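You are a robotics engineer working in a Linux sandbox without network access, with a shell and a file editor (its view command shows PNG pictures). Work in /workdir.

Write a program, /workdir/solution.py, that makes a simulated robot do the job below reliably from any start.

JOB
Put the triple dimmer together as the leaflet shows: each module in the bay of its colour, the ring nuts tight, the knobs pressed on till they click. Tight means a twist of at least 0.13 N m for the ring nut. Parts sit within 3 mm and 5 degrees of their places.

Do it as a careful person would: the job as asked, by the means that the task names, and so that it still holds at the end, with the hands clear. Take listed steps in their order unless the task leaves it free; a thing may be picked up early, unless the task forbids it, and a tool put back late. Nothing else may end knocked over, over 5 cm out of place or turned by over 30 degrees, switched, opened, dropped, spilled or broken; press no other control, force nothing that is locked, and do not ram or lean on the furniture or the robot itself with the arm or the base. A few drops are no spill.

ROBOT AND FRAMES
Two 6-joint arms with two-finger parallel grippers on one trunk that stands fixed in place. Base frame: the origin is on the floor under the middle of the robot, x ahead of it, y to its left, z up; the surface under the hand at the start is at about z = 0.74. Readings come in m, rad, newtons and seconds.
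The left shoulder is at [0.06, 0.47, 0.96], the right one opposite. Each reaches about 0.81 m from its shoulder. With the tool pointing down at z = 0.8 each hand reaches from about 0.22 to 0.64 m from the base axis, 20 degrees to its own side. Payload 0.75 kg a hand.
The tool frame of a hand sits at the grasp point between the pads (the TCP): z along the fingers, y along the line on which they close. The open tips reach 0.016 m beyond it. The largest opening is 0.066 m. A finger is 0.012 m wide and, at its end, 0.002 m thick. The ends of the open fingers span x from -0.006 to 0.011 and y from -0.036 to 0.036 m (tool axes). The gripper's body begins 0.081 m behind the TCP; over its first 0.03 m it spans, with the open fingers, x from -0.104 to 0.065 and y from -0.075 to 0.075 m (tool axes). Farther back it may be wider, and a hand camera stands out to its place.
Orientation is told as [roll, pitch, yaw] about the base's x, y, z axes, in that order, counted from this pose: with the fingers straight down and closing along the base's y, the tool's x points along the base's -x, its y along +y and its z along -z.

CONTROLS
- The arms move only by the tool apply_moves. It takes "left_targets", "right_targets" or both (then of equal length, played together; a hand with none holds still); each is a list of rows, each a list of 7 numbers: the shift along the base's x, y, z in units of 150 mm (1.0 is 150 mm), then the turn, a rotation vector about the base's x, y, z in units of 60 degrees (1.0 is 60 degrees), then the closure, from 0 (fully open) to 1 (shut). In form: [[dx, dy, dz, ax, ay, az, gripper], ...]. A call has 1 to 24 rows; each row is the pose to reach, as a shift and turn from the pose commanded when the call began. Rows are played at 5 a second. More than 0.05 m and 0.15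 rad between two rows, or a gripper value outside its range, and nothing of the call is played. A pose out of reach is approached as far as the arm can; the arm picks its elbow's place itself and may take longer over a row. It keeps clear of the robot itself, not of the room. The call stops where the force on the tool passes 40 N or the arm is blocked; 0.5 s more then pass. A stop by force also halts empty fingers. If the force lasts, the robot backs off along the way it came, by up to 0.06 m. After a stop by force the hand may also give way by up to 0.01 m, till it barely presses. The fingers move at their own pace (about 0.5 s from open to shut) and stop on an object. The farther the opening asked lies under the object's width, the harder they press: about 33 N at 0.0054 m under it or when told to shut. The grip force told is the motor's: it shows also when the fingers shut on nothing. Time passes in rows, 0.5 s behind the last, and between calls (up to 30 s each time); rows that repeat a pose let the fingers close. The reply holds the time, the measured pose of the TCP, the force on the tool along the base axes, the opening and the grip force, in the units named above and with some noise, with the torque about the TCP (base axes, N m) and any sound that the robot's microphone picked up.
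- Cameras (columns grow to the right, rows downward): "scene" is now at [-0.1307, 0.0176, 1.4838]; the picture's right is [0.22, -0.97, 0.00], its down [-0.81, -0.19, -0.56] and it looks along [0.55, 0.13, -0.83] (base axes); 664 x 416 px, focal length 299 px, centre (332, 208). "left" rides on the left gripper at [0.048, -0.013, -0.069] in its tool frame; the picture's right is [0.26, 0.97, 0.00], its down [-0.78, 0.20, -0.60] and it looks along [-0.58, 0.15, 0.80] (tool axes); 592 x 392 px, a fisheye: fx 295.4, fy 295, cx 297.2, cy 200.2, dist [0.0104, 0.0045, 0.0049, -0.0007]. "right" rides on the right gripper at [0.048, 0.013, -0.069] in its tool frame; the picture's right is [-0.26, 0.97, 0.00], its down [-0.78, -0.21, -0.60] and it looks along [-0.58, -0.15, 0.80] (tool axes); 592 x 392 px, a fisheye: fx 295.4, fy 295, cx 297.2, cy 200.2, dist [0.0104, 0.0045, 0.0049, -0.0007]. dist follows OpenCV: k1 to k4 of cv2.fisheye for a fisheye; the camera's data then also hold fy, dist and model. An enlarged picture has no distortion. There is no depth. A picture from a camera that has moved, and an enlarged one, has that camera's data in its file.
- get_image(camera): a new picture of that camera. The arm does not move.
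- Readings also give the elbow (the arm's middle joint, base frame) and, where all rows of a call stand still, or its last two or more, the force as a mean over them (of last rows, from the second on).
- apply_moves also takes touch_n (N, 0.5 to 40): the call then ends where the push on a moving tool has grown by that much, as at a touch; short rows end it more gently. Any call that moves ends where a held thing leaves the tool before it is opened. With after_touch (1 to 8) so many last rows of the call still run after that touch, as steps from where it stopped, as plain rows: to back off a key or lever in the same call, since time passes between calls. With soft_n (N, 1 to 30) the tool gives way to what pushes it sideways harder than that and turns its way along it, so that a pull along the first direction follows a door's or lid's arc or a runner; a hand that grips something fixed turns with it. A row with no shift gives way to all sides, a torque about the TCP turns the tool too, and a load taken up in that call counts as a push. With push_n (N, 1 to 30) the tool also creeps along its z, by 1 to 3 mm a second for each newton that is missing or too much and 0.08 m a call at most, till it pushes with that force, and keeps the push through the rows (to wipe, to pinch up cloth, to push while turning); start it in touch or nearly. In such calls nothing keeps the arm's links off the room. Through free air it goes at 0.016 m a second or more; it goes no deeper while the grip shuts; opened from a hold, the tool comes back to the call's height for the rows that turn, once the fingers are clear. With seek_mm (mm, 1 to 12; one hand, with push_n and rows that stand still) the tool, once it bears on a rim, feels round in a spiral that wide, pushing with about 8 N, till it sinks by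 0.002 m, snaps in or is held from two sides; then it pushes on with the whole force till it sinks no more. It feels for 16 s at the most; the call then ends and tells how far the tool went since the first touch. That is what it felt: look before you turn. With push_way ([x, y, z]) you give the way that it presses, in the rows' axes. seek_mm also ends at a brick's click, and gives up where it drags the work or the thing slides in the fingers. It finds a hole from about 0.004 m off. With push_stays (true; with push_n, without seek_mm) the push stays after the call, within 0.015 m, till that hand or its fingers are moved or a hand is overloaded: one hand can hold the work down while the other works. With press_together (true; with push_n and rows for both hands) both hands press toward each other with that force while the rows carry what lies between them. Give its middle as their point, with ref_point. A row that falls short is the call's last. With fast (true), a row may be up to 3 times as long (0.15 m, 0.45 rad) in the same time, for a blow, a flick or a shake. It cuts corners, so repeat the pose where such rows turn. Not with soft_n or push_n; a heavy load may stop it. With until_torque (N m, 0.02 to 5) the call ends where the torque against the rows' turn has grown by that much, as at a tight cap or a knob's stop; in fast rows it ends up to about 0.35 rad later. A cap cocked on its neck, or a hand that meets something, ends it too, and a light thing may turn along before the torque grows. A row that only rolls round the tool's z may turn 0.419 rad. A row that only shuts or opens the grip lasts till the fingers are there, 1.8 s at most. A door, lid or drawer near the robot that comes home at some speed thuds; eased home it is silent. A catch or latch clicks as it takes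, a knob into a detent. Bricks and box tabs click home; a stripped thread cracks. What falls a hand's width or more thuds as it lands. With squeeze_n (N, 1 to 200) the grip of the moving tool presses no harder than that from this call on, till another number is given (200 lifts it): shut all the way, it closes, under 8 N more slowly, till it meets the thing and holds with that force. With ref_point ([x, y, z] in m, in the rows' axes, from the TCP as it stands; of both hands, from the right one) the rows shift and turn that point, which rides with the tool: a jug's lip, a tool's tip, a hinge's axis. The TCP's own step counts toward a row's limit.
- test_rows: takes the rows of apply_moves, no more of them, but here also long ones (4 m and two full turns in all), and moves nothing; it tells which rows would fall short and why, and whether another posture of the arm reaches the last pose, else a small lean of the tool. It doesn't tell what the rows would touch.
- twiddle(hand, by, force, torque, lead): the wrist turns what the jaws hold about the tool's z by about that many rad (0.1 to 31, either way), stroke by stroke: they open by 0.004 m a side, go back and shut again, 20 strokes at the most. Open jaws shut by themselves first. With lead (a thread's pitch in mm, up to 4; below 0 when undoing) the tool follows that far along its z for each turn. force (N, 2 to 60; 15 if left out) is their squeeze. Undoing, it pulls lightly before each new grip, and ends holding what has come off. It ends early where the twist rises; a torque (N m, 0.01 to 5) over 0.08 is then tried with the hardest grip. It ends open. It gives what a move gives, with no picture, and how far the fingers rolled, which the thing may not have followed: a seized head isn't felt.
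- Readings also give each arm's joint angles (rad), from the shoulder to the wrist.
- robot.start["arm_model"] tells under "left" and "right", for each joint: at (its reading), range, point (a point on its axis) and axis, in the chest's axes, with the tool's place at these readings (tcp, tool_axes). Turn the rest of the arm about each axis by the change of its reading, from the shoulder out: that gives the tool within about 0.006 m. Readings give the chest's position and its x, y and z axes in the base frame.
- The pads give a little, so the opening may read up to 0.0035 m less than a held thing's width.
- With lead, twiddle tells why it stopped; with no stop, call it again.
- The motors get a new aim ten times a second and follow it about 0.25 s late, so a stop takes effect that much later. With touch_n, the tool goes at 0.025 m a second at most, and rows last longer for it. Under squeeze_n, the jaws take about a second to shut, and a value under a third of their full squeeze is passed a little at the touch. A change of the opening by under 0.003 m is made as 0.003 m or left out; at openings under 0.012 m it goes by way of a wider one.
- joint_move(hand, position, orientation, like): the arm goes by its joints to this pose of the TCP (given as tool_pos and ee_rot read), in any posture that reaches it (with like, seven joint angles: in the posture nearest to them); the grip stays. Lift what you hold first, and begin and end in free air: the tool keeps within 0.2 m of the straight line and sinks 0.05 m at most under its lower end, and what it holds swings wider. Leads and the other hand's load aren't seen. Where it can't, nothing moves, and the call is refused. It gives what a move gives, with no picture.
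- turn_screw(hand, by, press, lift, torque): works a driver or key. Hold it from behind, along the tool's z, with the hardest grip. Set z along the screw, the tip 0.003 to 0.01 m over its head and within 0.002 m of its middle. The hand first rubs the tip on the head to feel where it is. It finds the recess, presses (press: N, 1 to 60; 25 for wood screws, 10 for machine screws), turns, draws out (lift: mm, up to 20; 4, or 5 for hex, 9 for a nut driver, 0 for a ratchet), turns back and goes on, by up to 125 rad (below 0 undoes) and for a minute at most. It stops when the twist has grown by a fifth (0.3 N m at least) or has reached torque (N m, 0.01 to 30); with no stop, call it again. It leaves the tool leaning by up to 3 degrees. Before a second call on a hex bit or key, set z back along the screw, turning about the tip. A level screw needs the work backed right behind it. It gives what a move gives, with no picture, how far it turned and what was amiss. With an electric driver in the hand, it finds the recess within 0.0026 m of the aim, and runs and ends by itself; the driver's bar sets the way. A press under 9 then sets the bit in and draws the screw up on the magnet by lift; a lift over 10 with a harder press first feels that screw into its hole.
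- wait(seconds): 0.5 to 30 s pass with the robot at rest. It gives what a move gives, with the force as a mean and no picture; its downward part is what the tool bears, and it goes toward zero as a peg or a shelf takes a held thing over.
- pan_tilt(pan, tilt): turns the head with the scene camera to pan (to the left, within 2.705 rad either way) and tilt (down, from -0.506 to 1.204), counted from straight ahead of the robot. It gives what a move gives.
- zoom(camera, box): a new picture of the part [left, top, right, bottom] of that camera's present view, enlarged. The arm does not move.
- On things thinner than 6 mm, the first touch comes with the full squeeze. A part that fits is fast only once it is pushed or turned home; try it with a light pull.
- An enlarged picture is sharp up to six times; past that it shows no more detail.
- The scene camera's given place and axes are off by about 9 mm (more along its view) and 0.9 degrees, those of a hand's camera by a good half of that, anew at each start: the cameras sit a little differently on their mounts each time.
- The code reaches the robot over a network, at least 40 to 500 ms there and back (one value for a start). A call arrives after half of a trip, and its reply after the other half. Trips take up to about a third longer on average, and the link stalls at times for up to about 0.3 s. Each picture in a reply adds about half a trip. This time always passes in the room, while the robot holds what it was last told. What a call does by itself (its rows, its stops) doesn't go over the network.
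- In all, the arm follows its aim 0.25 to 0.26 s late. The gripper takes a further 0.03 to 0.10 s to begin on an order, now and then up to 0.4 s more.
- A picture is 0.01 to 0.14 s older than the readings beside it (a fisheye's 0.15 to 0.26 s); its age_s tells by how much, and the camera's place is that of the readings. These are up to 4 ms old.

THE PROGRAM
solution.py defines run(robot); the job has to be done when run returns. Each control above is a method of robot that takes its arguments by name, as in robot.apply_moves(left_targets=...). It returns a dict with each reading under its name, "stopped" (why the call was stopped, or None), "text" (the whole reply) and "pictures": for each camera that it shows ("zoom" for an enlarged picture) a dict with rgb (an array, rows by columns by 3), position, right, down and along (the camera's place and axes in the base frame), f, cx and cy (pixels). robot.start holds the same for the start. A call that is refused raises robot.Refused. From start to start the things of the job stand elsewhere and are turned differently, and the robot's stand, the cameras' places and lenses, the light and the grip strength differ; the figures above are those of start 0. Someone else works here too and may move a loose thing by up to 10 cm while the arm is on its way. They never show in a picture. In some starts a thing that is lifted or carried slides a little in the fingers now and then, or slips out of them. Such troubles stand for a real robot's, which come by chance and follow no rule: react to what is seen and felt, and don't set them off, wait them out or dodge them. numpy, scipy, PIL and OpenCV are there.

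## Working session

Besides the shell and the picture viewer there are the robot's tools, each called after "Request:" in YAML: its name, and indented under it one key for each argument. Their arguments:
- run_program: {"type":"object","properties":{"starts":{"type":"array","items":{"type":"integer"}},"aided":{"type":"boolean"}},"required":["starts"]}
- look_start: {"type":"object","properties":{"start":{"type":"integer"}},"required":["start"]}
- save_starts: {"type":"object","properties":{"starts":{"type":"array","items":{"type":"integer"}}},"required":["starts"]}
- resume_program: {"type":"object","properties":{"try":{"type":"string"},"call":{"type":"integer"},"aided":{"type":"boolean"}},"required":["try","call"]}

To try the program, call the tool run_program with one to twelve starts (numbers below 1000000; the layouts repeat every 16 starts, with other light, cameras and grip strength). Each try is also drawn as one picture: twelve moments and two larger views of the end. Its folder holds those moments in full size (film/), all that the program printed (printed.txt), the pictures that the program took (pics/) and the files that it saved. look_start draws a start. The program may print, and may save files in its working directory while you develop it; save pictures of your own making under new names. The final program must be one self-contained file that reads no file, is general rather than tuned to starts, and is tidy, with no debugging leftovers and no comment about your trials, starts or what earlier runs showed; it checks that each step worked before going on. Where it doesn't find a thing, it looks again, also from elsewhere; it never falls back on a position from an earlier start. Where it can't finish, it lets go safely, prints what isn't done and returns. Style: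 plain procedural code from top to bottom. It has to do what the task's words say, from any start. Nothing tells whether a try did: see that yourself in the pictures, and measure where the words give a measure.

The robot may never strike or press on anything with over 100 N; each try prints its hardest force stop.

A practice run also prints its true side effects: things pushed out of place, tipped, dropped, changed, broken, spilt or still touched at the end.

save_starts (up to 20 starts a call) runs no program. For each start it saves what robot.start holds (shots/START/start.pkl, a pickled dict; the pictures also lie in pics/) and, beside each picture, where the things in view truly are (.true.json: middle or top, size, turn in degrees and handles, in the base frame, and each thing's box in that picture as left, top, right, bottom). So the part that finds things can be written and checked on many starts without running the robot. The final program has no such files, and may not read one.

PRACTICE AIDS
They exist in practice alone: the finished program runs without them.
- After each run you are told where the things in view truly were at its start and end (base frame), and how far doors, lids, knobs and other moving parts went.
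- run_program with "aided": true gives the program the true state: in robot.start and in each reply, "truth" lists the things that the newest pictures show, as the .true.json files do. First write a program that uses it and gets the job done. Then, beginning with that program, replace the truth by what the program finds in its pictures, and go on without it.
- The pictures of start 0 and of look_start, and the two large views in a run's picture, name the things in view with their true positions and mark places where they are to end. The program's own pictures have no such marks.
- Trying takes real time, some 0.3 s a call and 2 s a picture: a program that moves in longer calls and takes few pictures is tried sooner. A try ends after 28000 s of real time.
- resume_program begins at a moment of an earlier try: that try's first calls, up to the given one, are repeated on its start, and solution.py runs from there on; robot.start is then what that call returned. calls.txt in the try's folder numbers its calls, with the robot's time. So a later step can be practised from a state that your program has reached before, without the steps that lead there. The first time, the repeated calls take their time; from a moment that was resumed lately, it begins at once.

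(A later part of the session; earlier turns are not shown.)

```bash
cd /workdir && cat dev/p6*.py dev/p7*.py
```

```text
# ---------------------------------------------------------------- finding the parts

def support_under(point):
    over_board = np.all(np.abs(carry(inv(state["housing"]), point)[..., :2] / MM - BOARD_MIDDLE) < BOARD_HALF, -1)
    return np.where(over_board, BOARD_TOP, TABLE_TOP)


def on_bench(points):
    return np.all(np.abs(carry(inv(state["housing"]), points)[..., :2] - (0.04, 0.05)) < (0.265, 0.5), -1)


def blobs(picture, name, covers, grain=3):
    """Pixels of each patch of a colour that lies on the bench and behind none of the covering screens."""
    mask = colour_mask(picture, name)
    ground = onto_level(picture, np.c_[columns, rows], TABLE_TOP)
    shown = on_bench(ground)
    shown[shown] = in_view(picture, ground[shown], covers)
    mask[rows, columns] = shown
    mask = cv2.morphologyEx(mask.astype(np.uint8), cv2.MORPH_OPEN, np.ones((grain, grain)))
    count, labels = cv2.connectedComponents(cv2.dilate(mask, np.ones((7, 7))))
    return [np.c_[columns, rows][labels[rows, columns] == label] for label in range(1, count)]


def spots(picture, name, covers):
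    """Where on the bench the picture shows patches of this part's colour and size, the largest first."""
    found = []
    for pixels in sorted(blobs(picture, name, covers), key=len, reverse=True):
        middle = cv2.boundingRect(pixels) @ np.array([[1, 0], [0, 1], [0.5, 0], [0, 0.5]]) - 0.5
        height = 6 * MM if name == "nut" else 13 * MM
        point = onto_level(picture, middle, support_under(onto_level(picture, middle, BOARD_TOP + height)) + height)
        area = len(pixels) * (carry(inv(picture["pose"]), point)[2] / picture["f"] / MM) ** 2
        if KINDS[name]["area"][0] < area < KINDS[name]["area"][1]:
            found.append(point)
    return found


def middle_of(part):
    return carry(part["pose"], part["kind"]["middle"] * MM * Z)


def in_room(picture, but=None):
    """The picture, with what stands about in the room as screens."""
    return dict(picture, screens=picture["screens"] + screens(obstacles(but), 2.5 * MM))


def fit_part(pictures, kind, point, turns, shifts, spread, keep):
    """The likeliest poses of a part whose middle lies about a point, the best first."""
    poses = [shift(*point) @ way @ shift(z=-kind["middle"] * MM) for way in turns]
    reach = 0.002 * pictures[0]["f"] / norm(point - pictures[0]["pose"][:3, 3])
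    reaches = np.maximum(reach * np.array([1, 0.75, 0.5, 0.35, 0.25, 0, 0]), 2)
    fits = [refine(pictures, kind, pose, [spread] * 3 + [0.15] * 3, reaches)
            for pose in sweep(pictures, kind, poses, shifts, kind["cell"] * MM, keep)]
    return sorted(fits, key=lambda fit: -fit["merit"])


def fit_plate(pictures, guesses, shifts):
    """The best fit of a plate about some poses: turned much as they are, else tilted; and not a hole's pitch off."""
    fits = []
    for turns in (spin(Z, span(6 * DEG, 1.5 * DEG)), PLATE["turns"]):
        for guess in guesses:
            ways = frame(guess[:3, :3]) @ turns
            facing = ways[:, :3, 2] @ unit(pictures[0]["pose"][:3, 3] - guess[:3, 3])
            fit = fit_part(pictures, PLATE, guess[:3, 3], ways[facing >= min(0.45, facing.max())], shifts, 0.004, 4)[0]
            fits += [refine(pictures, PLATE, fit["pose"] @ shift(y=y * MM), [0.004] * 3 + [0.1] * 3) for y in BAYS]
        best = max(fits, key=lambda it: it["merit"])
        if best["quality"] > 0.78:
            break
    return best


def add_part(name, pose, picture):
    state["parts"].append({"name": name, "kind": KINDS[name], "pose": pose, "seen_from": picture["pose"][:3, :3],
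                           "waits": 0})


def missing(name):
    """How many parts of this name are not yet found."""
    return (3 if name in ("knob", "nut") else 1) - sum(part["name"] == name for part in state["parts"])


def credit(fit, kind):
    """A fit's quality, lessened where closer looks have already found nothing."""
    middle = carry(fit["pose"], kind["middle"] * MM * Z)
    return fit["quality"] - 0.1 * sum(norm(middle - ghost) < 15 * MM for ghost in state["ghosts"])


def spot_parts(pictures):
    """Adds the modules, knobs and nuts that these pictures show to the known parts."""
    for name in filter(missing, (*COLOURS, "knob", "nut")):
        kind, covers, leads, found = KINDS[name], screens(obstacles()[1:], -2 * MM), [], []
        for picture in pictures:
            for point in spots(picture, name, covers)[:8]:
                pixel = project(picture, point)
                leads.append((min(*pixel, *(picture["rgb"].shape[1::-1] - pixel)), point, picture))
        for inset, point, picture in sorted(leads, key=lambda item: -item[0]):
            if inset > 10 and all(norm(point - other[1]) > 18 * MM for other in found):
                shifts = view_shifts(picture, 0.007, 0.0012)
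                fit = fit_part([in_room(picture)], kind, point, kind["turns"], shifts, 0.002, 6)[0]
                if credit(fit, kind) > (0.58 if picture["camera"] == "scene" else 0.45):
                    found.append((credit(fit, kind), point, fit["pose"], picture))
        for _, _, pose, picture in sorted(found, key=lambda item: -item[0])[:missing(name)]:
            add_part(name, pose, picture)


def spot_plate(name, overview, covers):
    """Adds the shield or the face plate to the known parts, if it shows clear of the covering bodies."""
    origin = state["housing"] @ shift(0.04, 0.05, 0.008)
    places = carry(origin, level_shifts(0.26, 0.5, 0.004))
    places = places[in_view(overview, places, screens(covers, -10 * MM))]
    places = places[colour_share(overview, name, places[:, None] + level_shifts(0.012, 0.012, 0.012)) > 0.6]
    for _ in range(4):
        if not len(places):
            break
        poses = origin @ spin(Z, span(90 * DEG, 3 * DEG))
        guess = sweep([overview], PLATE, poses, places - origin[:3, 3], 0.004, 1)[0]
        places = places[norm(places - guess[:3, 3], axis=1) > 0.03]
        close = in_room(take_close_up(overview["camera"], guess[:3, 3], 0.11))
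        ray = unit(guess[:3, 3] - close["pose"][:3, 3])
        fit = fit_plate([close], frame(origin=np.outer((0, -0.03, -0.06), ray)) @ guess, view_shifts(close, 0.02, 0.002))
        face = carry(fit["pose"], grid((-14, 14), span(70, 10), [3]) * MM)
        share = colour_share(close, name, face[in_view(close, face)]) if in_view(close, face).any() else 0
        note(name + " %.2f" % share, close, PLATE, fit) #DBG
        if credit(fit, PLATE) > 0.6 and share > 0.45:
            add_part(name, fit["pose"], close)
            break


def spot_on_housing(name, picture):
    """Adds a module, knob or nut that has fallen onto the housing or into it to the known parts."""
    kind, point = KINDS[name], carry(state["housing"], (0, 0, 0.03 if name in COLOURS else 0.043))
    places = carry(state["housing"], level_shifts(0.027, 0.081, 0.0015)) + (point - state["housing"][:3, 3])
    for part in state["parts"]:
        if part["kind"] is kind:
            taken = onto_level(picture, project(picture, middle_of(part)), point[2])
            places = places[norm(places - taken, axis=1) > kind["radius"] * MM / 2]
    if kind is MODULE:
        places = places[colour_share(picture, name, places[:, None] + level_shifts(0.008, 0.008, 0.008)) > 0.25]
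    if len(places):
        turns = [way for way in kind["turns"] if kind is not NUT or way[2, 2] > 0.8]
        fits = fit_part([picture], kind, point, turns, places - point, 0.002, 10)
        fit = max(fits, key=lambda it: credit(it, kind))
        note(name + " on housing", picture, kind, fit) #DBG
        if credit(fit, kind) > (0.5 if kind is MODULE else 0.6):
            add_part(name, fit["pose"], picture)


def spot_clutter(overview):
    """Marks the leaflet and any heap of cloth as things to keep clear of."""
    housing = state["housing"]
    poses = [housing @ shift(0.26, 0, -BOARD_THICKNESS) @ spin(Z, yaw) for yaw in span(24 * DEG, 3 * DEG)]
    guesses = sweep([overview], LEAFLET, poses, level_shifts(0.11, 0.3, 0.006), 0.006, 3)
    fit = best_fit([overview], LEAFLET, guesses, [0.02, 0.02, 1e-4, 1e-4, 0.03, 0.1])
    note("leaflet", overview, LEAFLET, fit) #DBG
    if fit["quality"] > 0.5:
        state["clutter"].append(body(fit["pose"] @ LEAFLET_LEAN, (150, 212, 5), (148.5, 0, 0)))
    for pixels in blobs(overview, "cloth", screens(obstacles(), -0.01), grain=13):
        ground = carry(inv(housing), onto_level(overview, pixels, TABLE_TOP + 0.02))[:, :2] / MM
        low, high = ground.min(0), ground.max(0)
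        state["clutter"].append(body(housing, (*(high - low) / 2, 40), (*(high + low) / 2, 28)))
        log("heap", low, high) #DBG


def assembly():
    """The housing as it looks with the plates that are on it."""
    top = 29 + sum(3 for part in state["parts"] if part["kind"] is PLATE and "seat" in part)
    if top == 29:
        return HOUSING
    return shape([HOUSING["edges"], outline(rectangle(29, 84, top))], [block(29, 84, 0, top)])


def measure_housing(picture, search):
    """Where the housing is in this picture; where it has plainly moved, all that is fitted in it moves along."""
    housing, model = state["housing"], assembly()
    fitted = [part for part in state["parts"] if "seat" in part]
    covers = [it for part in fitted if part["kind"] is not PLATE for it in bodies_of(part)]
    view = dict(picture, screens=picture["screens"] + screens(covers, -MM))
    poses = [housing @ spin(Z, yaw) for yaw in span(4 * search, 0.02)]
    guesses = sweep([view], model, poses, level_shifts(search, search, 0.001), 0.001, 2)
    fit = best_fit([view], model, [housing, *guesses], [0.002, 0.002, 0.0004, 0.002, 0.002, 0.02])
    note("housing", view, model, fit, housing) #DBG
    if fit["quality"] < 0.5:
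        return housing
    moved = norm(carry(fit["pose"], np.outer(BAYS * MM, Y)) - carry(housing, np.outer(BAYS * MM, Y)), axis=1).max()
    if moved > (2 if picture["camera"] == "scene" else 3.5) * MM:
        state["housing"] = shift(*fit["pose"][:2, 3], BOARD_TOP) @ spin(Z, heading(fit["pose"][:3, 0]))
        for part in fitted:
            part["pose"] = state["housing"] @ part["seat"]
    return fit["pose"]


def survey(strays=()):
    """Finds all loose parts anew with the head's camera; the strays may also lie on the housing."""
    for hand in HANDS:
        park(hand)
    state["parts"] = [part for part in state["parts"] if "seat" in part]
    overview, close = scene_overview(), take_close_up("scene", state["housing"][:3, 3], 0.11)
    measure_housing(close, 0.03)
    for name in filter(missing, ("shield", "face plate")):
        spot_plate(name, overview, state["clutter"] if name in strays else obstacles()[1:])
    middles = carry(state["housing"], grid((-0.1, 0.11), (-0.19, 0.21), [0]))
    tiles = [take_close_up("scene", middle, 0.15) for middle in middles]
    spot_parts(tiles)
    for name in filter(missing, strays):
        if KINDS[name] is not PLATE:
            spot_on_housing(name, close)
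    log_parts(tiles) #DBG


def search(name):
    """Looks over the bench with the hands' cameras, into what the head's camera doesn't see."""
    wanted = missing(name)
    for place in sorted(grid((-0.15, 0.03, 0.17), span(0.36, 0.18), [0]), key=lambda it: norm(it - 0.08 * X)):
        point = carry(state["housing"], place)
        hand = "left" if place[1] >= 0 else "right"
        tools, sights, costs = viewpoints(hand, point + 0.04 * Z, (0.15, 0.19))
        if len(tools) and go_to(hand, tools[(costs + 4 * sights[:, 2]).argmin()]):
            picture = take_close_up(hand, point, 0.15)
            if KINDS[name] is PLATE:
                spot_plate(name, picture, state["clutter"])
            spot_parts([picture])
            log_parts([picture]) #DBG
        if missing(name) < wanted:
            break


def straighten(kind, pose):
    """A pose set level where it nearly is, and of a round part turned so that its y axis lies level."""
    middle, axis = carry(pose, kind["middle"] * MM * Z), pose[:3, 2]
    if axis[2] < 0 and (kind is NUT or kind is PLATE):
        pose, axis = pose @ spin(X, np.pi), -axis
    rotation = spin(Z, heading(axis)) @ spin(Y, angle_between(axis, Z)) if kind["round"] else frame(pose[:3, :3])
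    if angle_between(axis, Z) < (11 if kind["round"] else 3) * DEG:
        rotation = spin(Z, 0.0 if kind["round"] else heading(pose[:3, 0]))
        resting = support_under(middle) + kind["middle"] * MM
        middle[2] = resting if abs(middle[2] - resting) < 2.5 * MM else middle[2]
    return shift(*middle) @ rotation @ shift(z=-kind["middle"] * MM)


def inspect(part):
    """Looks at a part from two or three sides with a hand's camera, to learn just how it lies."""
    kind, point = part["kind"], middle_of(part)
    views = {hand: viewpoints(hand, point, (0.2, 0.25) if kind is PLATE else (0.14, 0.18, 0.23), part) for hand in HANDS}
    hand = max(HANDS, key=lambda it: len(views[it][0]))
    tools, sights, costs = views[hand]
    step = 1.4 * kind["cell"] * MM
    shifts = grid(span(0.004, step), span(0.004, step), span(0.045 if kind is PLATE else 0.024, step)) @ part["seen_from"].T
    turns = [frame(part["pose"][:3, :3]), *spin(Z, heading(part["pose"][:3, 0])) @ kind["turns"]]
    pictures, fits = [], []
    for _ in range(min(len(tools), 4)):
        best = costs.argmin()
        costs = costs + 3 * np.exp(-(angle_between(sights, sights[best]) / 0.5) ** 2)
        if go_to(hand, tools[best]):
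            pictures.append(in_room(take_close_up(hand, point, kind["radius"] * MM), part))
        if len(pictures) > 1:
            if kind is PLATE:
                fits = [fit_plate(pictures, [part["pose"]], shifts)]
            else:
                fits = fit_part(pictures, kind, point, turns, shifts, 0.004, 10)
            apart = [angle_between(fit["pose"][:3, 2], fits[0]["pose"][:3, 2]) for fit in fits]
            rivals = [fit["merit"] for fit, angle in zip(fits, apart) if 0.3 < angle < (2.8 if kind is NUT else 4)]
            log_fits(part, pictures, fits, rivals) #DBG
            if len(pictures) > 2 or fits[0]["merit"] > max(rivals, default=-np.inf) + 12 or fits[0]["quality"] < 0.25:
                break
    if not fits or fits[0]["quality"] < (0.35 if kind is NUT else 0.4):
        state["ghosts"].append(point)
        return False
    part["pose"] = straighten(kind, fits[0]["pose"])
    return True


def look_again(hand, part, pose, pivot, spread):
    """The part's pose as the hand's camera now sees it, within a spread about a pivot from a pose; else None."""
    kind = part["kind"]
    picture = take_close_up(hand, carry(pose, kind["middle"] * MM * Z), (kind["radius"] - 4) * MM)
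    view = in_room(picture, part)
    ways = [np.eye(4)] + [spin(axis, way * angle) for axis, angle in zip(np.eye(3), spread[3:]) if angle > 0.05
                          for way in (-2, -1, 1, 2)]
    poses = [pivot @ way @ inv(pivot) @ pose for way in ways]
    guesses = sweep([view], kind, poses, view_shifts(view, 2 * spread[0], 0.0005), 0.0005, 3)
    fit = best_fit([view], kind, [pose, *guesses], spread, prior=pose, pivot=pivot, reaches=(8, 6, 4, 3, 2, 2))
    note("again " + part["name"], view, kind, fit, pose) #DBG
    return fit["pose"] if fit["quality"] > 0.35 else None


# ---------------------------------------------------------------- planning how to hold and move a part

ALL_ROUND = span(np.pi, 15 * DEG)[1:]
STROKE_STEP = 5 * DEG
NUT_WIDTH = 19.7
HOLD = np.dtype([("tool", float, (4, 4)), ("heading", float), ("lean", float), ("width", float), ("flaw", float)])


def holds_for(headings, leans, width, height, depth, offset, flaw=0.0):
    """Ways to hold a part: the tool's pose in the part's frame for each heading and lean (degrees). The jaws pinch
    its axis at a height, at a depth of the tool and, when they lean, offset to their lower corner (mm)."""
    headings, leans = grid(headings, np.unique(np.r_[leans, np.negative(leans)]) * DEG).T
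    pad = np.stack(np.broadcast_arrays(3 - offset * np.clip(leans / (35 * DEG), -1, 1), 0, depth), -1)
    holds = np.zeros(len(leans), HOLD)
    holds["tool"] = shift(z=height * MM) @ attitude(headings, leans) @ frame(origin=-pad * MM)
    holds["heading"], holds["lean"], holds["width"], holds["flaw"] = headings, leans, width * MM, flaw
    return holds


ENDWISE, SIDEWISE = (-np.pi / 2, np.pi / 2), (0, np.pi)
MODULE["holds"] = np.r_[holds_for(ALL_ROUND, range(0, 56, 5), 10, 34.5, 11, 0),
                        holds_for(ENDWISE, range(0, 181, 5), 44, 13, 11, 0),
                        holds_for(SIDEWISE, range(0, 181, 5), 26, 13, 11, 0)]
KNOB["holds"] = holds_for(ALL_ROUND, range(0, 181, 5), 30, 12.5, 11, 0)
NUT["holds"] = np.r_[holds_for(ALL_ROUND, range(0, 56, 5), NUT_WIDTH, 2, 16, 5),
                     holds_for(ALL_ROUND, range(60, 91, 5), NUT_WIDTH, 4, 13, 0)]
PLATE["holds"] = np.r_[holds_for(ENDWISE, range(0, 51, 5), 58, 1.5, 13, 2),
                       holds_for(ENDWISE, range(0, 51, 5), 58, 1, 16, 5, flaw=1)]


def gape(width):
    """How wide the jaws stand round a thing of this width before they shut."""
    return min(width + 13 * MM, FULL_OPENING)


def hold_costs(hand, part, poses, holds, costs=0.0):
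    """Adds what it costs to come straight down onto the part in each pose and hold; infinite where the arm can't.
    The longer the part has waited for a way, the less room the hand is given to spare."""
    tools = poses @ holds["tool"]
    lean, slant = angle_between(tools[..., :3, 2], -Z), tools[..., 2, 1]
    costs = costs + holds["flaw"] + lean**2 + 6 * slant**2
    costs = np.where((lean < 56 * DEG) & (np.abs(slant) < 0.52), costs, np.inf)
    chosen = np.isfinite(costs)
    if not chosen.any():
        return costs
    tools, widths, more = tools[chosen], np.broadcast_to(holds["width"], costs.shape)[chosen], costs[chosen]
    joints = joints_for(hand, tools)
    margin = np.minimum(joint_margin(joints), joint_margin(joints_for(hand, shift(z=0.05) @ tools)))
    more += np.where(margin > 0.03, 0.05 / (margin.clip(0) + 0.02) + 0.02 * np.abs(joints[:, 5]), np.inf)
    more += 1.2 * (0.95 - joints[:, 2]).clip(0)
    for failed in state["failures"]:
        more += 1.5 * (norm((inv(failed) @ tools - np.eye(4)) * (1, 1, 1, 15), axis=(1, 2)) < 0.6)
    more[np.argsort(more)[1500:]] = np.inf
    (board, *others), leeway = obstacles(part), min(part["waits"], 3) * 2 * MM
    for width in np.unique(widths):
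        some, balls = np.isfinite(more) & (widths == width), hand_balls(gape(width))
        room = leeway + np.min([clearance(tools[some], balls[balls[:, 2] < -0.03], [board]),
                                *(clearance(shift(z=up) @ tools[some], balls, others, 0) for up in (0, 0.025))], 0)
        free = np.minimum(room, leeway / 3 + clearance(tools[some], balls, [board])) > 0.3 * MM
        more[some] += np.where(free, 0.004 / (room.clip(0) + 0.003), np.inf)
    costs[chosen] = more
    return costs


def cheapest_move(part, pose, tip, steepest, count, places_for):
    """The hand, hold and place that best take a part from a pose to where its axis is tipped by so much.
    places_for gives the places that go with some holds, and what it costs to go on from each."""
    holds, best = part["kind"]["holds"], {"cost": np.inf}
    leans = np.abs((holds["lean"] + tip + np.pi) % (2 * np.pi) - np.pi)
    usable = (leans < steepest) & ((tip == 0) | (holds["width"] > 15 * MM))
    holds, leans = holds[usable], leans[usable]
    for hand in HANDS:
        picks = hold_costs(hand, part, pose, holds)
        chosen = np.argsort(picks + leans**2)[:min(count, np.isfinite(picks).sum())]
        if len(chosen):
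            places, onward = places_for(hand, holds[chosen])
            way = norm(places[..., :3, 3] - pose[:3, 3], axis=-1)
            costs = hold_costs(hand, part, places, holds[chosen], picks[chosen] + onward + 0.5 * way)
            row, column = np.unravel_index(costs.argmin(), costs.shape)
            if costs.min() < best["cost"]:
                place = np.broadcast_to(places, (*costs.shape, 4, 4))[row, column]
                best = {"cost": costs.min(), "hand": hand, "hold": holds[chosen[column]], "place": place}
    return best


def free_spots(part):
    """Places on the board, in the head camera's plain view, where a part can be put down for a while."""
    places = grid(np.arange(-0.1, 0.11, 0.05), np.arange(-0.08, 0.29, 0.06), [0])
    places = carry(state["housing"], places[(places[:, 0] < 0) | (places[:, 1] > 0.12)])
    room = clearance(frame(origin=places), np.array([[0, 0, 0.008, 0]]), obstacles(part)[1:], 0)
    return places[room > min(0.05, np.sort(room)[-7])]


def resting_places(kind, holds, tip, spots):
    """For each spot and heading, the poses in which a part in these holds rests upright (tip 0) or lying."""
    half = kind["bodies"][0][0]
    lying = half[0] if kind["round"] else np.where(holds["width"] > 30 * MM, half[1], half[0])
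    rises = frame(origin=np.outer(np.broadcast_to(lying if tip else half[-1], len(holds)), Z) * MM)
    ways = rises @ spin(Y, tip) @ spin(Z, -holds["heading"]) @ shift(z=-kind["middle"] * MM)
    return (frame(origin=spots)[:, None] @ spin(Z, ALL_ROUND)).reshape(-1, 1, 4, 4) @ ways


def hemmed_in(part):
    """Tells whether the finished dimmer would shut all the ways that the hands now have to a part."""
    holds = part["kind"]["holds"]
    holds = holds[np.min([hold_costs(hand, part, part["pose"], holds) for hand in HANDS], 0) < np.inf]
    dimmer = [body(state["housing"], (29, 84, 35)), body(state["housing"], (15, 65, 61))]
    balls = hand_balls(gape(holds["width"].max(initial=0)))
    return len(holds) > 0 and clearance(part["pose"] @ holds["tool"], balls, dimmer, 0).max() < 4 * MM


def plan(part, goals, aside):
    """The next move of a part: to one of its goals (unless it is to be set aside), else to stand on the board,
    else to lie there the handier."""
    kind, pose = part["kind"], part["pose"]

    def final_move(start):
        steepest = (51 if kind is PLATE else 36) * DEG
        return cheapest_move(part, start, 0.0, steepest, 400, lambda *_: (goals[:, None], 0.0))

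    def standing(_, holds):
        return resting_places(kind, holds, 0.0, spots), np.repeat(onward, len(ALL_ROUND))[:, None]

    def lying(hand, holds):
        places = resting_places(kind, holds, tip, spots)
        halfway = kind["holds"][np.isclose(np.abs(kind["holds"]["lean"]), 45 * DEG) & (kind["holds"]["width"] > 15 * MM)]
        return places, hold_costs(hand, part, places[:, :, None], halfway).min(2)

    move = {"cost": np.inf} if aside else dict(final_move(pose), final=True)
    if move["cost"] > 3.2 and kind is not PLATE:
        spots = free_spots(part)
        onward = [final_move(shift(*spot))["cost"] for spot in spots]
        staged = cheapest_move(part, pose, 0.0, 56 * DEG, 16, standing)
        move = dict(staged, final=False) if staged["cost"] < move["cost"] else move
        for tip in (-90 * DEG, 90 * DEG) if move["cost"] > 5.5 else ():
            staged = cheapest_move(part, pose, tip, 56 * DEG, 3, lying)
            staged["cost"] += min(onward) + 1.5
            move = dict(staged, final=False) if staged["cost"] < move["cost"] else move
    return move if move["cost"] < np.inf else None


def plan_strokes(nut, seat, hands, holds):
    """The hand, and the tool's poses along a clockwise arc about a nut, that serve best for turning it."""
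    poses, best = seat @ spin(Z, -np.arange(72) * STROKE_STEP), (-np.inf, None, None)
    for hand, hold in itertools.product(hands, holds):
        costs, tools = hold_costs(hand, nut, poses, hold), poses @ hold["tool"]
        joints = joints_for(hand, tools)
        linked = np.abs(np.roll(joints, -1, 0) - joints).max(1) < 0.3
        for first in np.flatnonzero(np.isfinite(costs)):
            arc = (first + np.arange(36)) % 72
            arc = arc[np.cumprod(np.isfinite(costs[arc]) & np.r_[True, linked[arc[:-1]]]) > 0]
            worth = np.log(len(arc)) - costs[arc].mean() - abs(hold["lean"])
            if len(arc) > 8 and worth > best[0]:
                best = worth, hand, tools[arc]
    return best[1:]
```

```bash
cd /workdir && cat dev/p8*.py dev/e_fault.py
```

```text
# ---------------------------------------------------------------- moving the parts

HOVER = 45 * MM
SEAT_HEIGHTS = {**dict.fromkeys(COLOURS, 3), "shield": 29, "face plate": 32, "nut": 42, "knob": 37}
SQUEEZES = {**dict.fromkeys(COLOURS, 20), "shield": 20, "face plate": 33, "nut": 33, "knob": 33}
THREAD_LENGTH, THREAD_TURNS = 6.2 * MM, 6.2

# The heights (mm) over its seat by which a part comes down: through free air, then past the edges it may meet.
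MODULE["descent"] = (36, 30), (20, 11, 4, -1)
PLATE["descent"] = (37, 31), (22, 14, 8, 2)
NUT["descent"] = (26, 19), (10, 3, -1)
KNOB["descent"] = (31, 23), (15, 8)


def grip(hand, width, squeeze):
    """Shuts the jaws; tells whether they met something of this width."""
    set_jaws(hand, 0, squeeze_n=squeeze)
    command("wait", seconds=0.5)
    log("  grip", mm(opening(hand)), state["reading"][hand + "_gripper_force"]) #DBG
    return abs(opening(hand) + 1.5 * MM - width) < 2.5 * MM


def let_go(hand, width):
    set_jaws(hand, gape(width))
    arms[hand]["held"] = None
    rise(hand, HOVER)


def release(hand):
    """Lets the held part go where it is."""
    part = arms[hand]["held"]
    part.update(pose=tool_now(hand) @ part["in_hand"], seen_from=np.eye(3))
    let_go(hand, part["width"])


def still_held(hand):
    """Looks how the held part now sits in the jaws; tells whether it is there to be seen."""
    part = arms[hand]["held"]
    if opening(hand) < part["width"] - 6 * MM:
        log("  LOST", part["name"], mm(opening(hand))) #DBG
        let_go(hand, part["width"])
        return False
    for slide, swing in ((2 * MM, 0.08), (5 * MM, 0.25)):
        tool = tool_now(hand)
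        spread = [slide, 0.7 * MM, slide, 0.03, swing, 0.03 if part["width"] > 15 * MM else 0.08]
        pose = look_again(hand, part, tool @ part["in_hand"], tool @ shift(z=12 * MM), spread)
        if pose is not None:
            part["in_hand"] = inv(tool_now(hand)) @ pose
            return True
    return False


def pick(hand, part, hold):
    """Takes a part in a hold and lifts it; tells whether the hand has it."""
    set_jaws(hand, gape(hold["width"]))
    if not go_to(hand, shift(z=HOVER) @ part["pose"] @ hold["tool"]):
        return False
    spread = [2.5 * MM, 2.5 * MM, 0.5 * MM, 0.01, 0.01, 0.04]
    pose = look_again(hand, part, part["pose"], shift(*middle_of(part)), spread)
    if pose is None:
        return False
    miss = settle_on(hand, pose @ hold["tool"], (22, 8, -hold["flaw"]))
    if norm(miss) > 4 * MM or not grip(hand, hold["width"], SQUEEZES[part["name"]]):
        state["failures"].append(pose @ hold["tool"])
        let_go(hand, hold["width"])
        return False
    in_hand = inv(tool_now(hand)) @ pose
    in_hand[1, 3] = inv(hold["tool"])[1, 3]
    part.update(pose=pose, in_hand=in_hand, width=hold["width"])
    arms[hand]["held"] = part
    rise(hand, 30 * MM)
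    return still_held(hand)


def bring_over(hand, place):
    """Carries the held part to above a place; tells whether it came along."""
    part = arms[hand]["held"]
    arrived = go_to(hand, shift(z=HOVER) @ place @ inv(part["in_hand"]))
    return still_held(hand) and arrived


def put_down(hand, place):
    """Sets the held part down at a place on the bench; tells whether it went as planned."""
    part = arms[hand]["held"]
    brought = bring_over(hand, place)
    if arms[hand]["held"]:
        come_down(hand, place @ inv(part["in_hand"]), (22, 8, -0.5))
        release(hand)
    return brought


def feel_round(hand, goal):
    """Rubs a part that stands on an edge round and round over its place, with a light push."""
    here = tool_now(hand)
    angles = np.linspace(0, 4 * np.pi, 21)
    offsets = 3 * MM * np.sin(angles / 4)[:, None] * carry(spin(Z, angles), X)
    poses = frame(origin=offsets + (goal - here)[:3, 3] * (1, 1, 0) - 3 * MM * Z) @ here
    follow(hand, joints_for(hand, poses))


def insert(hand, goal, kind):
    """Lowers the held part into its seat; tells whether it went all the way."""
    approach, entry = kind["descent"]
    come_down(hand, goal, approach)
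    for _ in range(3):
        height = (tool_now(hand) - goal)[2, 3] / MM
        miss = come_down(hand, goal, [it for it in entry[:-1] if it < height - 2] + [entry[-1]])
        if miss[2] < 4 * MM:
            return True
        if arms[hand]["unsure"]:
            break
        log("  held up", mm(miss)) #DBG
        feel_round(hand, goal)
    return False


def install(hand, seat):
    """Takes the held part to a seat in the housing and lowers it in; gives the place where it is in, if it is."""
    part = arms[hand]["held"]
    for _ in range(3):
        if not bring_over(hand, state["housing"] @ seat):
            break
        housing = state["housing"]
        if part["kind"] is not PLATE:
            picture = take_close_up(hand, carry(housing, (0, seat[1, 3] / 2, 0.03)), 0.085)
            load = bodies_of(dict(part, pose=picture["tool"] @ part["in_hand"]))
            housing = measure_housing(dict(picture, screens=picture["screens"] + screens(load, -MM)), 0.004)
        if insert(hand, housing @ seat @ inv(part["in_hand"]), part["kind"]):
            return housing @ seat
        rise(hand, HOVER)
    return None


def sits_at(part, place):
    offset = inv(place) @ part["pose"]
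    square = part["kind"]["round"] or abs(offset[1, 0]) < 4.5 * DEG
    log("  sits", part["name"], mm(offset[:3, 3]), dg(angle_between(offset[:3, 2], Z)), dg(offset[1, 0])) #DBG
    return norm(offset[:3, 3]) < 3 * MM and angle_between(offset[:3, 2], Z) < 4.5 * DEG and square


def seen_at(hand, part, place):
    """Looks whether a part that the hand has just left sits at a place."""
    part["pose"] = place
    pose = look_again(hand, part, place, shift(*middle_of(part)), [1.2 * MM, 1.2 * MM, 3 * MM, 0.02, 0.02, 0.04])
    if pose is not None:
        part["pose"] = pose
    return pose is not None and sits_at(part, place)


# ---------------------------------------------------------------- tightening the nuts and pressing the knobs

def swivel(hand, seat, angle, **options):
    """Turns the tool clockwise about a seat's axis, bearing down a little; gives the angle that it made."""
    start = tool_now(hand)
    angles = np.linspace(0, angle, int(angle / 0.135) + 2)[1:]
    poses = shift(z=-2.5 * MM) @ seat @ spin(Z, -angles) @ inv(seat) @ start
    reply = follow(hand, joints_for(hand, poses), swing=0.143, **options) #DBG
    follow(hand, joints_for(hand, poses), swing=0.143, **options) #FIN
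    log_stroke(hand, seat, start, reply) #DBG
    return -turn_vector(tool_now(hand)[:3, :3] @ start[:3, :3].T)[2]


def tighten(nut, seat):
    """Runs a nut down its bush stroke by stroke, till a fresh grip can't turn it on; tells whether it got so far."""
    place, width = state["housing"] @ seat, NUT_WIDTH * MM
    hand, arc = plan_strokes(nut, place, HANDS, holds_for([0], range(0, 36, 5), NUT_WIDTH, -2.3, 16, 5))
    if hand is None:
        return False
    set_jaws(hand, gape(width))
    if not go_to(hand, shift(z=HOVER) @ arc[0]):
        return False
    reach, snug, tight = (len(arc) - 1) * STROKE_STEP, False, False
    log("  strokes", hand, dg(reach), "lean", dg(angle_between(arc[0][:3, 2], -Z))) #DBG
    settle_on(hand, arc[0], (22, 8, 0))
    for _ in range(int((THREAD_TURNS + 2) * 2 * np.pi / reach) + 4):
        if not grip(hand, width, SQUEEZES["nut"]):
            break
        limit = min(0.15, 0.02 + 0.0045 * state["reading"][hand + "_gripper_force"])
        made = swivel(hand, place, reach, until_torque=limit)
        clear_of_plate = (tool_now(hand) - arc[0])[2, 3] > -3.5 * MM
        tight = snug and arms[hand]["unsure"] and made < 0.45 and clear_of_plate
        if tight:
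            break
        snug = arms[hand]["unsure"]
        if snug:
            swivel(hand, place, 0.2)
        set_jaws(hand, gape(width))
        rise(hand, 20 * MM if snug else 7 * MM)
        back = shift(z=8 * MM) @ arc[max(0, int(made / STROKE_STEP))::-1]
        follow(hand, joints_for(hand, back[::-1][::3][::-1]), swing=0.143)
        settle_on(hand, arc[0], [0])
    let_go(hand, width)
    bottom = place @ shift(z=-THREAD_LENGTH)
    return tight and (seen_at(hand, nut, bottom) or inspect(nut) and sits_at(nut, bottom))


def press(hand, forces):
    """Pushes straight down harder and harder till a knob clicks; tells whether it did."""
    for force in forces:
        if not clicked():
            reply = send(hand, [pushing(hand, joints_now(hand), -force * Z)] * 4) #DBG
            send(hand, [pushing(hand, joints_now(hand), -force * Z)] * 4) #FIN
            log("  press", force, reply[hand + "_contact_force"], mm(tool_now(hand)[2, 3] - BOARD_TOP), state["sounds"]) #DBG
    send(hand, np.linspace(arms[hand]["aim"], pushing(hand, joints_now(hand), 0 * Z), 6)[1:])
    log("  eased", state["reading"][hand + "_contact_force"]) #DBG
    return clicked()


def clicked():
    return any("snap" in sound or "click" in sound for sound in state["sounds"])


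def press_on_top(knob):
    """Presses a knob home with the tips of the shut fingers; tells whether it clicked."""
    holds = holds_for(ALL_ROUND, range(0, 36, 5), 0, 27, 16, 5)
    costs = np.array([hold_costs(hand, knob, knob["pose"], holds) for hand in HANDS])
    if costs.min() == np.inf:
        return False
    side, best = np.unravel_index(costs.argmin(), costs.shape)
    hand, tool = HANDS[side], knob["pose"] @ holds[best]["tool"]
    set_jaws(hand, 0, squeeze_n=SQUEEZES["knob"])
    if go_to(hand, shift(z=HOVER) @ tool):
        come_down(hand, tool, (20, 8, 0, -6))
        press(hand, (6, 10, 14, 18, 22))
        rise(hand, HOVER)
    return clicked()


# ---------------------------------------------------------------- the job

def free_seats(name):
    """The seats that still wait for a part of this name, in the housing's frame."""
    places = [state["bays"][name]] if name in COLOURS else [0] if KINDS[name] is PLATE else BAYS
    taken = [round(part["seat"][1, 3] / MM) for part in state["parts"] if part["name"] == name and "seat" in part]
    return [shift(0, y * MM, SEAT_HEIGHTS[name] * MM) for y in places if y not in taken]


def seat_under(part):
    """The free seat in which a part already sits, a nut anywhere along its thread; else None."""
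    for seat in free_seats(part["name"]):
        place = state["housing"] @ seat
        sunk = np.clip((place - part["pose"])[2, 3], 0, THREAD_LENGTH) if part["kind"] is NUT else 0
        if sits_at(part, place @ shift(z=-sunk)):
            return seat
    return None


def make_fast(part, seat):
    """Tightens or presses home a part that sits in its seat, and ticks it off if that worked."""
    if part["kind"] is NUT:
        fast, seat = tighten(part, seat), seat @ shift(z=-THREAD_LENGTH)
    else:
        fast = part["kind"] is not KNOB or clicked() or press_on_top(part)
    log("FAST" if fast else "NOT FAST", part["name"]) #DBG
    if fast:
        part.update(seat=seat, pose=state["housing"] @ seat)
        state["sounds"].clear()


def put_in(hand, seat):
    """Puts the held part into its seat; tells whether it got there."""
    part, reach = arms[hand]["held"], 0
    if part["kind"] is NUT:
        hold = np.array([(inv(part["in_hand"]), 0, 0, part["width"], 0)], HOLD)
        arc = plan_strokes(part, state["housing"] @ seat, [hand], hold)[1]
        if arc is not None:
            seat, reach = inv(state["housing"]) @ arc[0] @ part["in_hand"], (len(arc) - 1) * STROKE_STEP
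    place = install(hand, seat)
    if place is None:
        return False
    if reach:
        swivel(hand, tool_now(hand) @ part["in_hand"], reach, until_torque=0.15)
    if part["kind"] is KNOB:
        press(hand, (4, 8, 12, 15))
    release(hand)
    if seen_at(hand, part, place):
        make_fast(part, seat)
    return True


def advance(part, aside=False):
    """Moves a part on by one step toward being fast in its seat, or only aside; tells whether things are as they
    were thought."""
    if not inspect(part):
        return False
    seat = seat_under(part)
    if seat is not None:
        make_fast(part, seat)
        return True
    ways = spin(Z, ALL_ROUND if part["kind"]["round"] else np.array([0, np.pi]))
    goals = np.concatenate([state["housing"] @ seat @ ways for seat in free_seats(part["name"])])
    move = plan(part, goals, aside)
    log_move(part, move) #DBG
    if move is None:
        part["waits"] += 1
        return True
    hand, seat = move["hand"], inv(state["housing"]) @ move["place"]
    done = pick(hand, part, move["hold"])
    done = done and (put_in(hand, seat) if move["final"] else put_down(hand, move["place"]))
    if arms[hand]["held"]:
        state["failures"].append(part["pose"] @ move["hold"]["tool"])
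        put_down(hand, part["pose"])
    return done


def precedence(part):
    """Parts on the housing come first, then the nearest; those that wait for a way come last."""
    return part["waits"], norm(carry(inv(state["housing"]), middle_of(part)) * (1, 0.3, 0))


def fit_all(names):
    """Brings all parts of these names to their seats; tells whether each is there and fast."""
    for _ in range(24):
        wanted = [name for name in names if free_seats(name)]
        if not wanted:
            return True
        loose = [part for part in state["parts"] if part["name"] in wanted and "seat" not in part]
        if loose:
            part = min(loose, key=precedence)
            if not advance(part):
                log("SETBACK") #DBG
                survey([part["name"]])
        else:
            survey(wanted)
            if all(missing(name) == len(free_seats(name)) for name in wanted):
                search(wanted[0])
        log_step() #DBG
    return False


def make_room():
    """While the housing is empty, sets aside the nuts and knobs that could not be got at later."""
    for name in filter(missing, ("nut", "knob")):
        search(name)
    for _ in range(5):
        hemmed = [part for part in state["parts"] if part["kind"]["round"] and not part["waits"] and hemmed_in(part)]
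        if not hemmed:
            break
        if not advance(hemmed[0], aside=True):
            survey()


def prepare():
    """Finds the housing and the parts, and calibrates the arms; tells whether that worked."""
    for hand in HANDS:
        park(hand)
    housing, overview, close = find_housing()
    if housing is None:
        return False
    state["housing"], state["white", "scene"] = housing, white_of(close, housing)
    state["bays"] = bay_colours(close)
    log("bays", state["bays"]) #DBG
    spot_clutter(overview)
    survey()
    return all(calibrate(hand) or calibrate(hand) for hand in HANDS)


def give_up():
    """Sets down what a hand still carries, and lets go of anything else."""
    for hand in HANDS:
        if arms[hand]["held"]:
            put_down(hand, arms[hand]["held"]["pose"])
        else:
            let_go(hand, opening(hand))


def run(robot):
    state.update(robot=robot, start=robot.start, reading=robot.start, scene_fix=np.eye(4),
                 parts=[], clutter=[], failures=[], ghosts=[], sounds=[])
    for hand in HANDS:
        set_up_arm(hand, robot.start)
    steps = [("modules", COLOURS), ("shield", ["shield"]), ("face plate", ["face plate"]),
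             ("ring nuts", ["nut"]), ("knobs", ["knob"])]
    try:
        if prepare():
            log_step() #DBG
            make_room()
            while steps and fit_all(steps[0][1]):
                steps.pop(0)
    except robot.Refused as refusal:
        print("A move was refused:", refusal)
        give_up()
    for hand in HANDS:
        park(hand)
    print("Not done: " + ", ".join(step[0] for step in steps) if steps else "The dimmer is put together.")
    log_end() #DBG


# start -> (names that are fitted, drops: name -> list of (stage, share of the way))
PLATES = [*COLOURS, "shield", "face plate"]
TESTS = {
    64: (PLATES, {"shield": [("way", 0.15)], "face plate": [("way", 0.9)]}),
    65: (PLATES, {"red": [("way", 1.0)], "shield": [("way", 0.5)], "face plate": [("way", 1.0)]}),
    67: (PLATES, {"blue": [("way", 0.93)], "shield": [("way", 0.8)], "face plate": [("way", 0.15)]}),
    68: (PLATES, {"shield": [("way", 0.92)], "face plate": [("way", 0.5)]}),
    70: (PLATES, {"green": [("way", 0.85)], "shield": [("way", 1.0)], "face plate": [("way", 0.7)]}),
    71: (PLATES, {"shield": [("way", 0.0)], "face plate": [("way", 0.8)]}),
    72: (PLATES, {"shield": [("way", 0.65)], "face plate": [("way", 0.3)]}),
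    66: (PLATES + ["knob"], {"knob": [("way", 1.0)]}),
    73: (PLATES + ["knob"], {"knob": [("way", 0.9)]}),
    75: (PLATES + ["nut"], {"nut": [("way", 1.0)]}),
    77: (PLATES + ["nut"], {"nut": [("way", 0.9)]}),
    78: (PLATES + ["knob"], {"knob": [("way", 0.96)]}),
}
START = int(os.getcwd().rsplit("start", 1)[-1]) if "start" in os.getcwd() else None
_fit_all, _bring_over, _tighten = fit_all, bring_over, tighten


def fit_all(names):
    if names[0] not in TESTS[START][0]:
        return True
    return _fit_all(names)


def tighten(nut, seat):
    log("TIGHTEN SKIPPED")
    return True


def bring_over(hand, place):
    part = arms[hand]["held"]
    drops = TESTS[START][1].get(part["name"])
    if drops and norm(carry(inv(state["housing"]), place[:3, 3])[:2] * (1, 0.3)) < 0.03:
        share = drops.pop(0)[1]
        start, goal = tool_now(hand), shift(z=HOVER) @ place @ inv(part["in_hand"])
        pose = true_pose(hand, joints_now(hand) + share * (joints_for(hand, goal) - joints_now(hand)))
        if 0.1 < share < 1:
            pose[2, 3] = max(pose[2, 3], goal[2, 3] + 0.005)
        if share:
            go_to(hand, pose)
        log("INJECT drop", part["name"], share, rel((tool_now(hand) @ part["in_hand"])[:3, 3]))
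        set_jaws(hand, gape(part["width"]))
        set_jaws(hand, 0)
    return _bring_over(hand, place)
```

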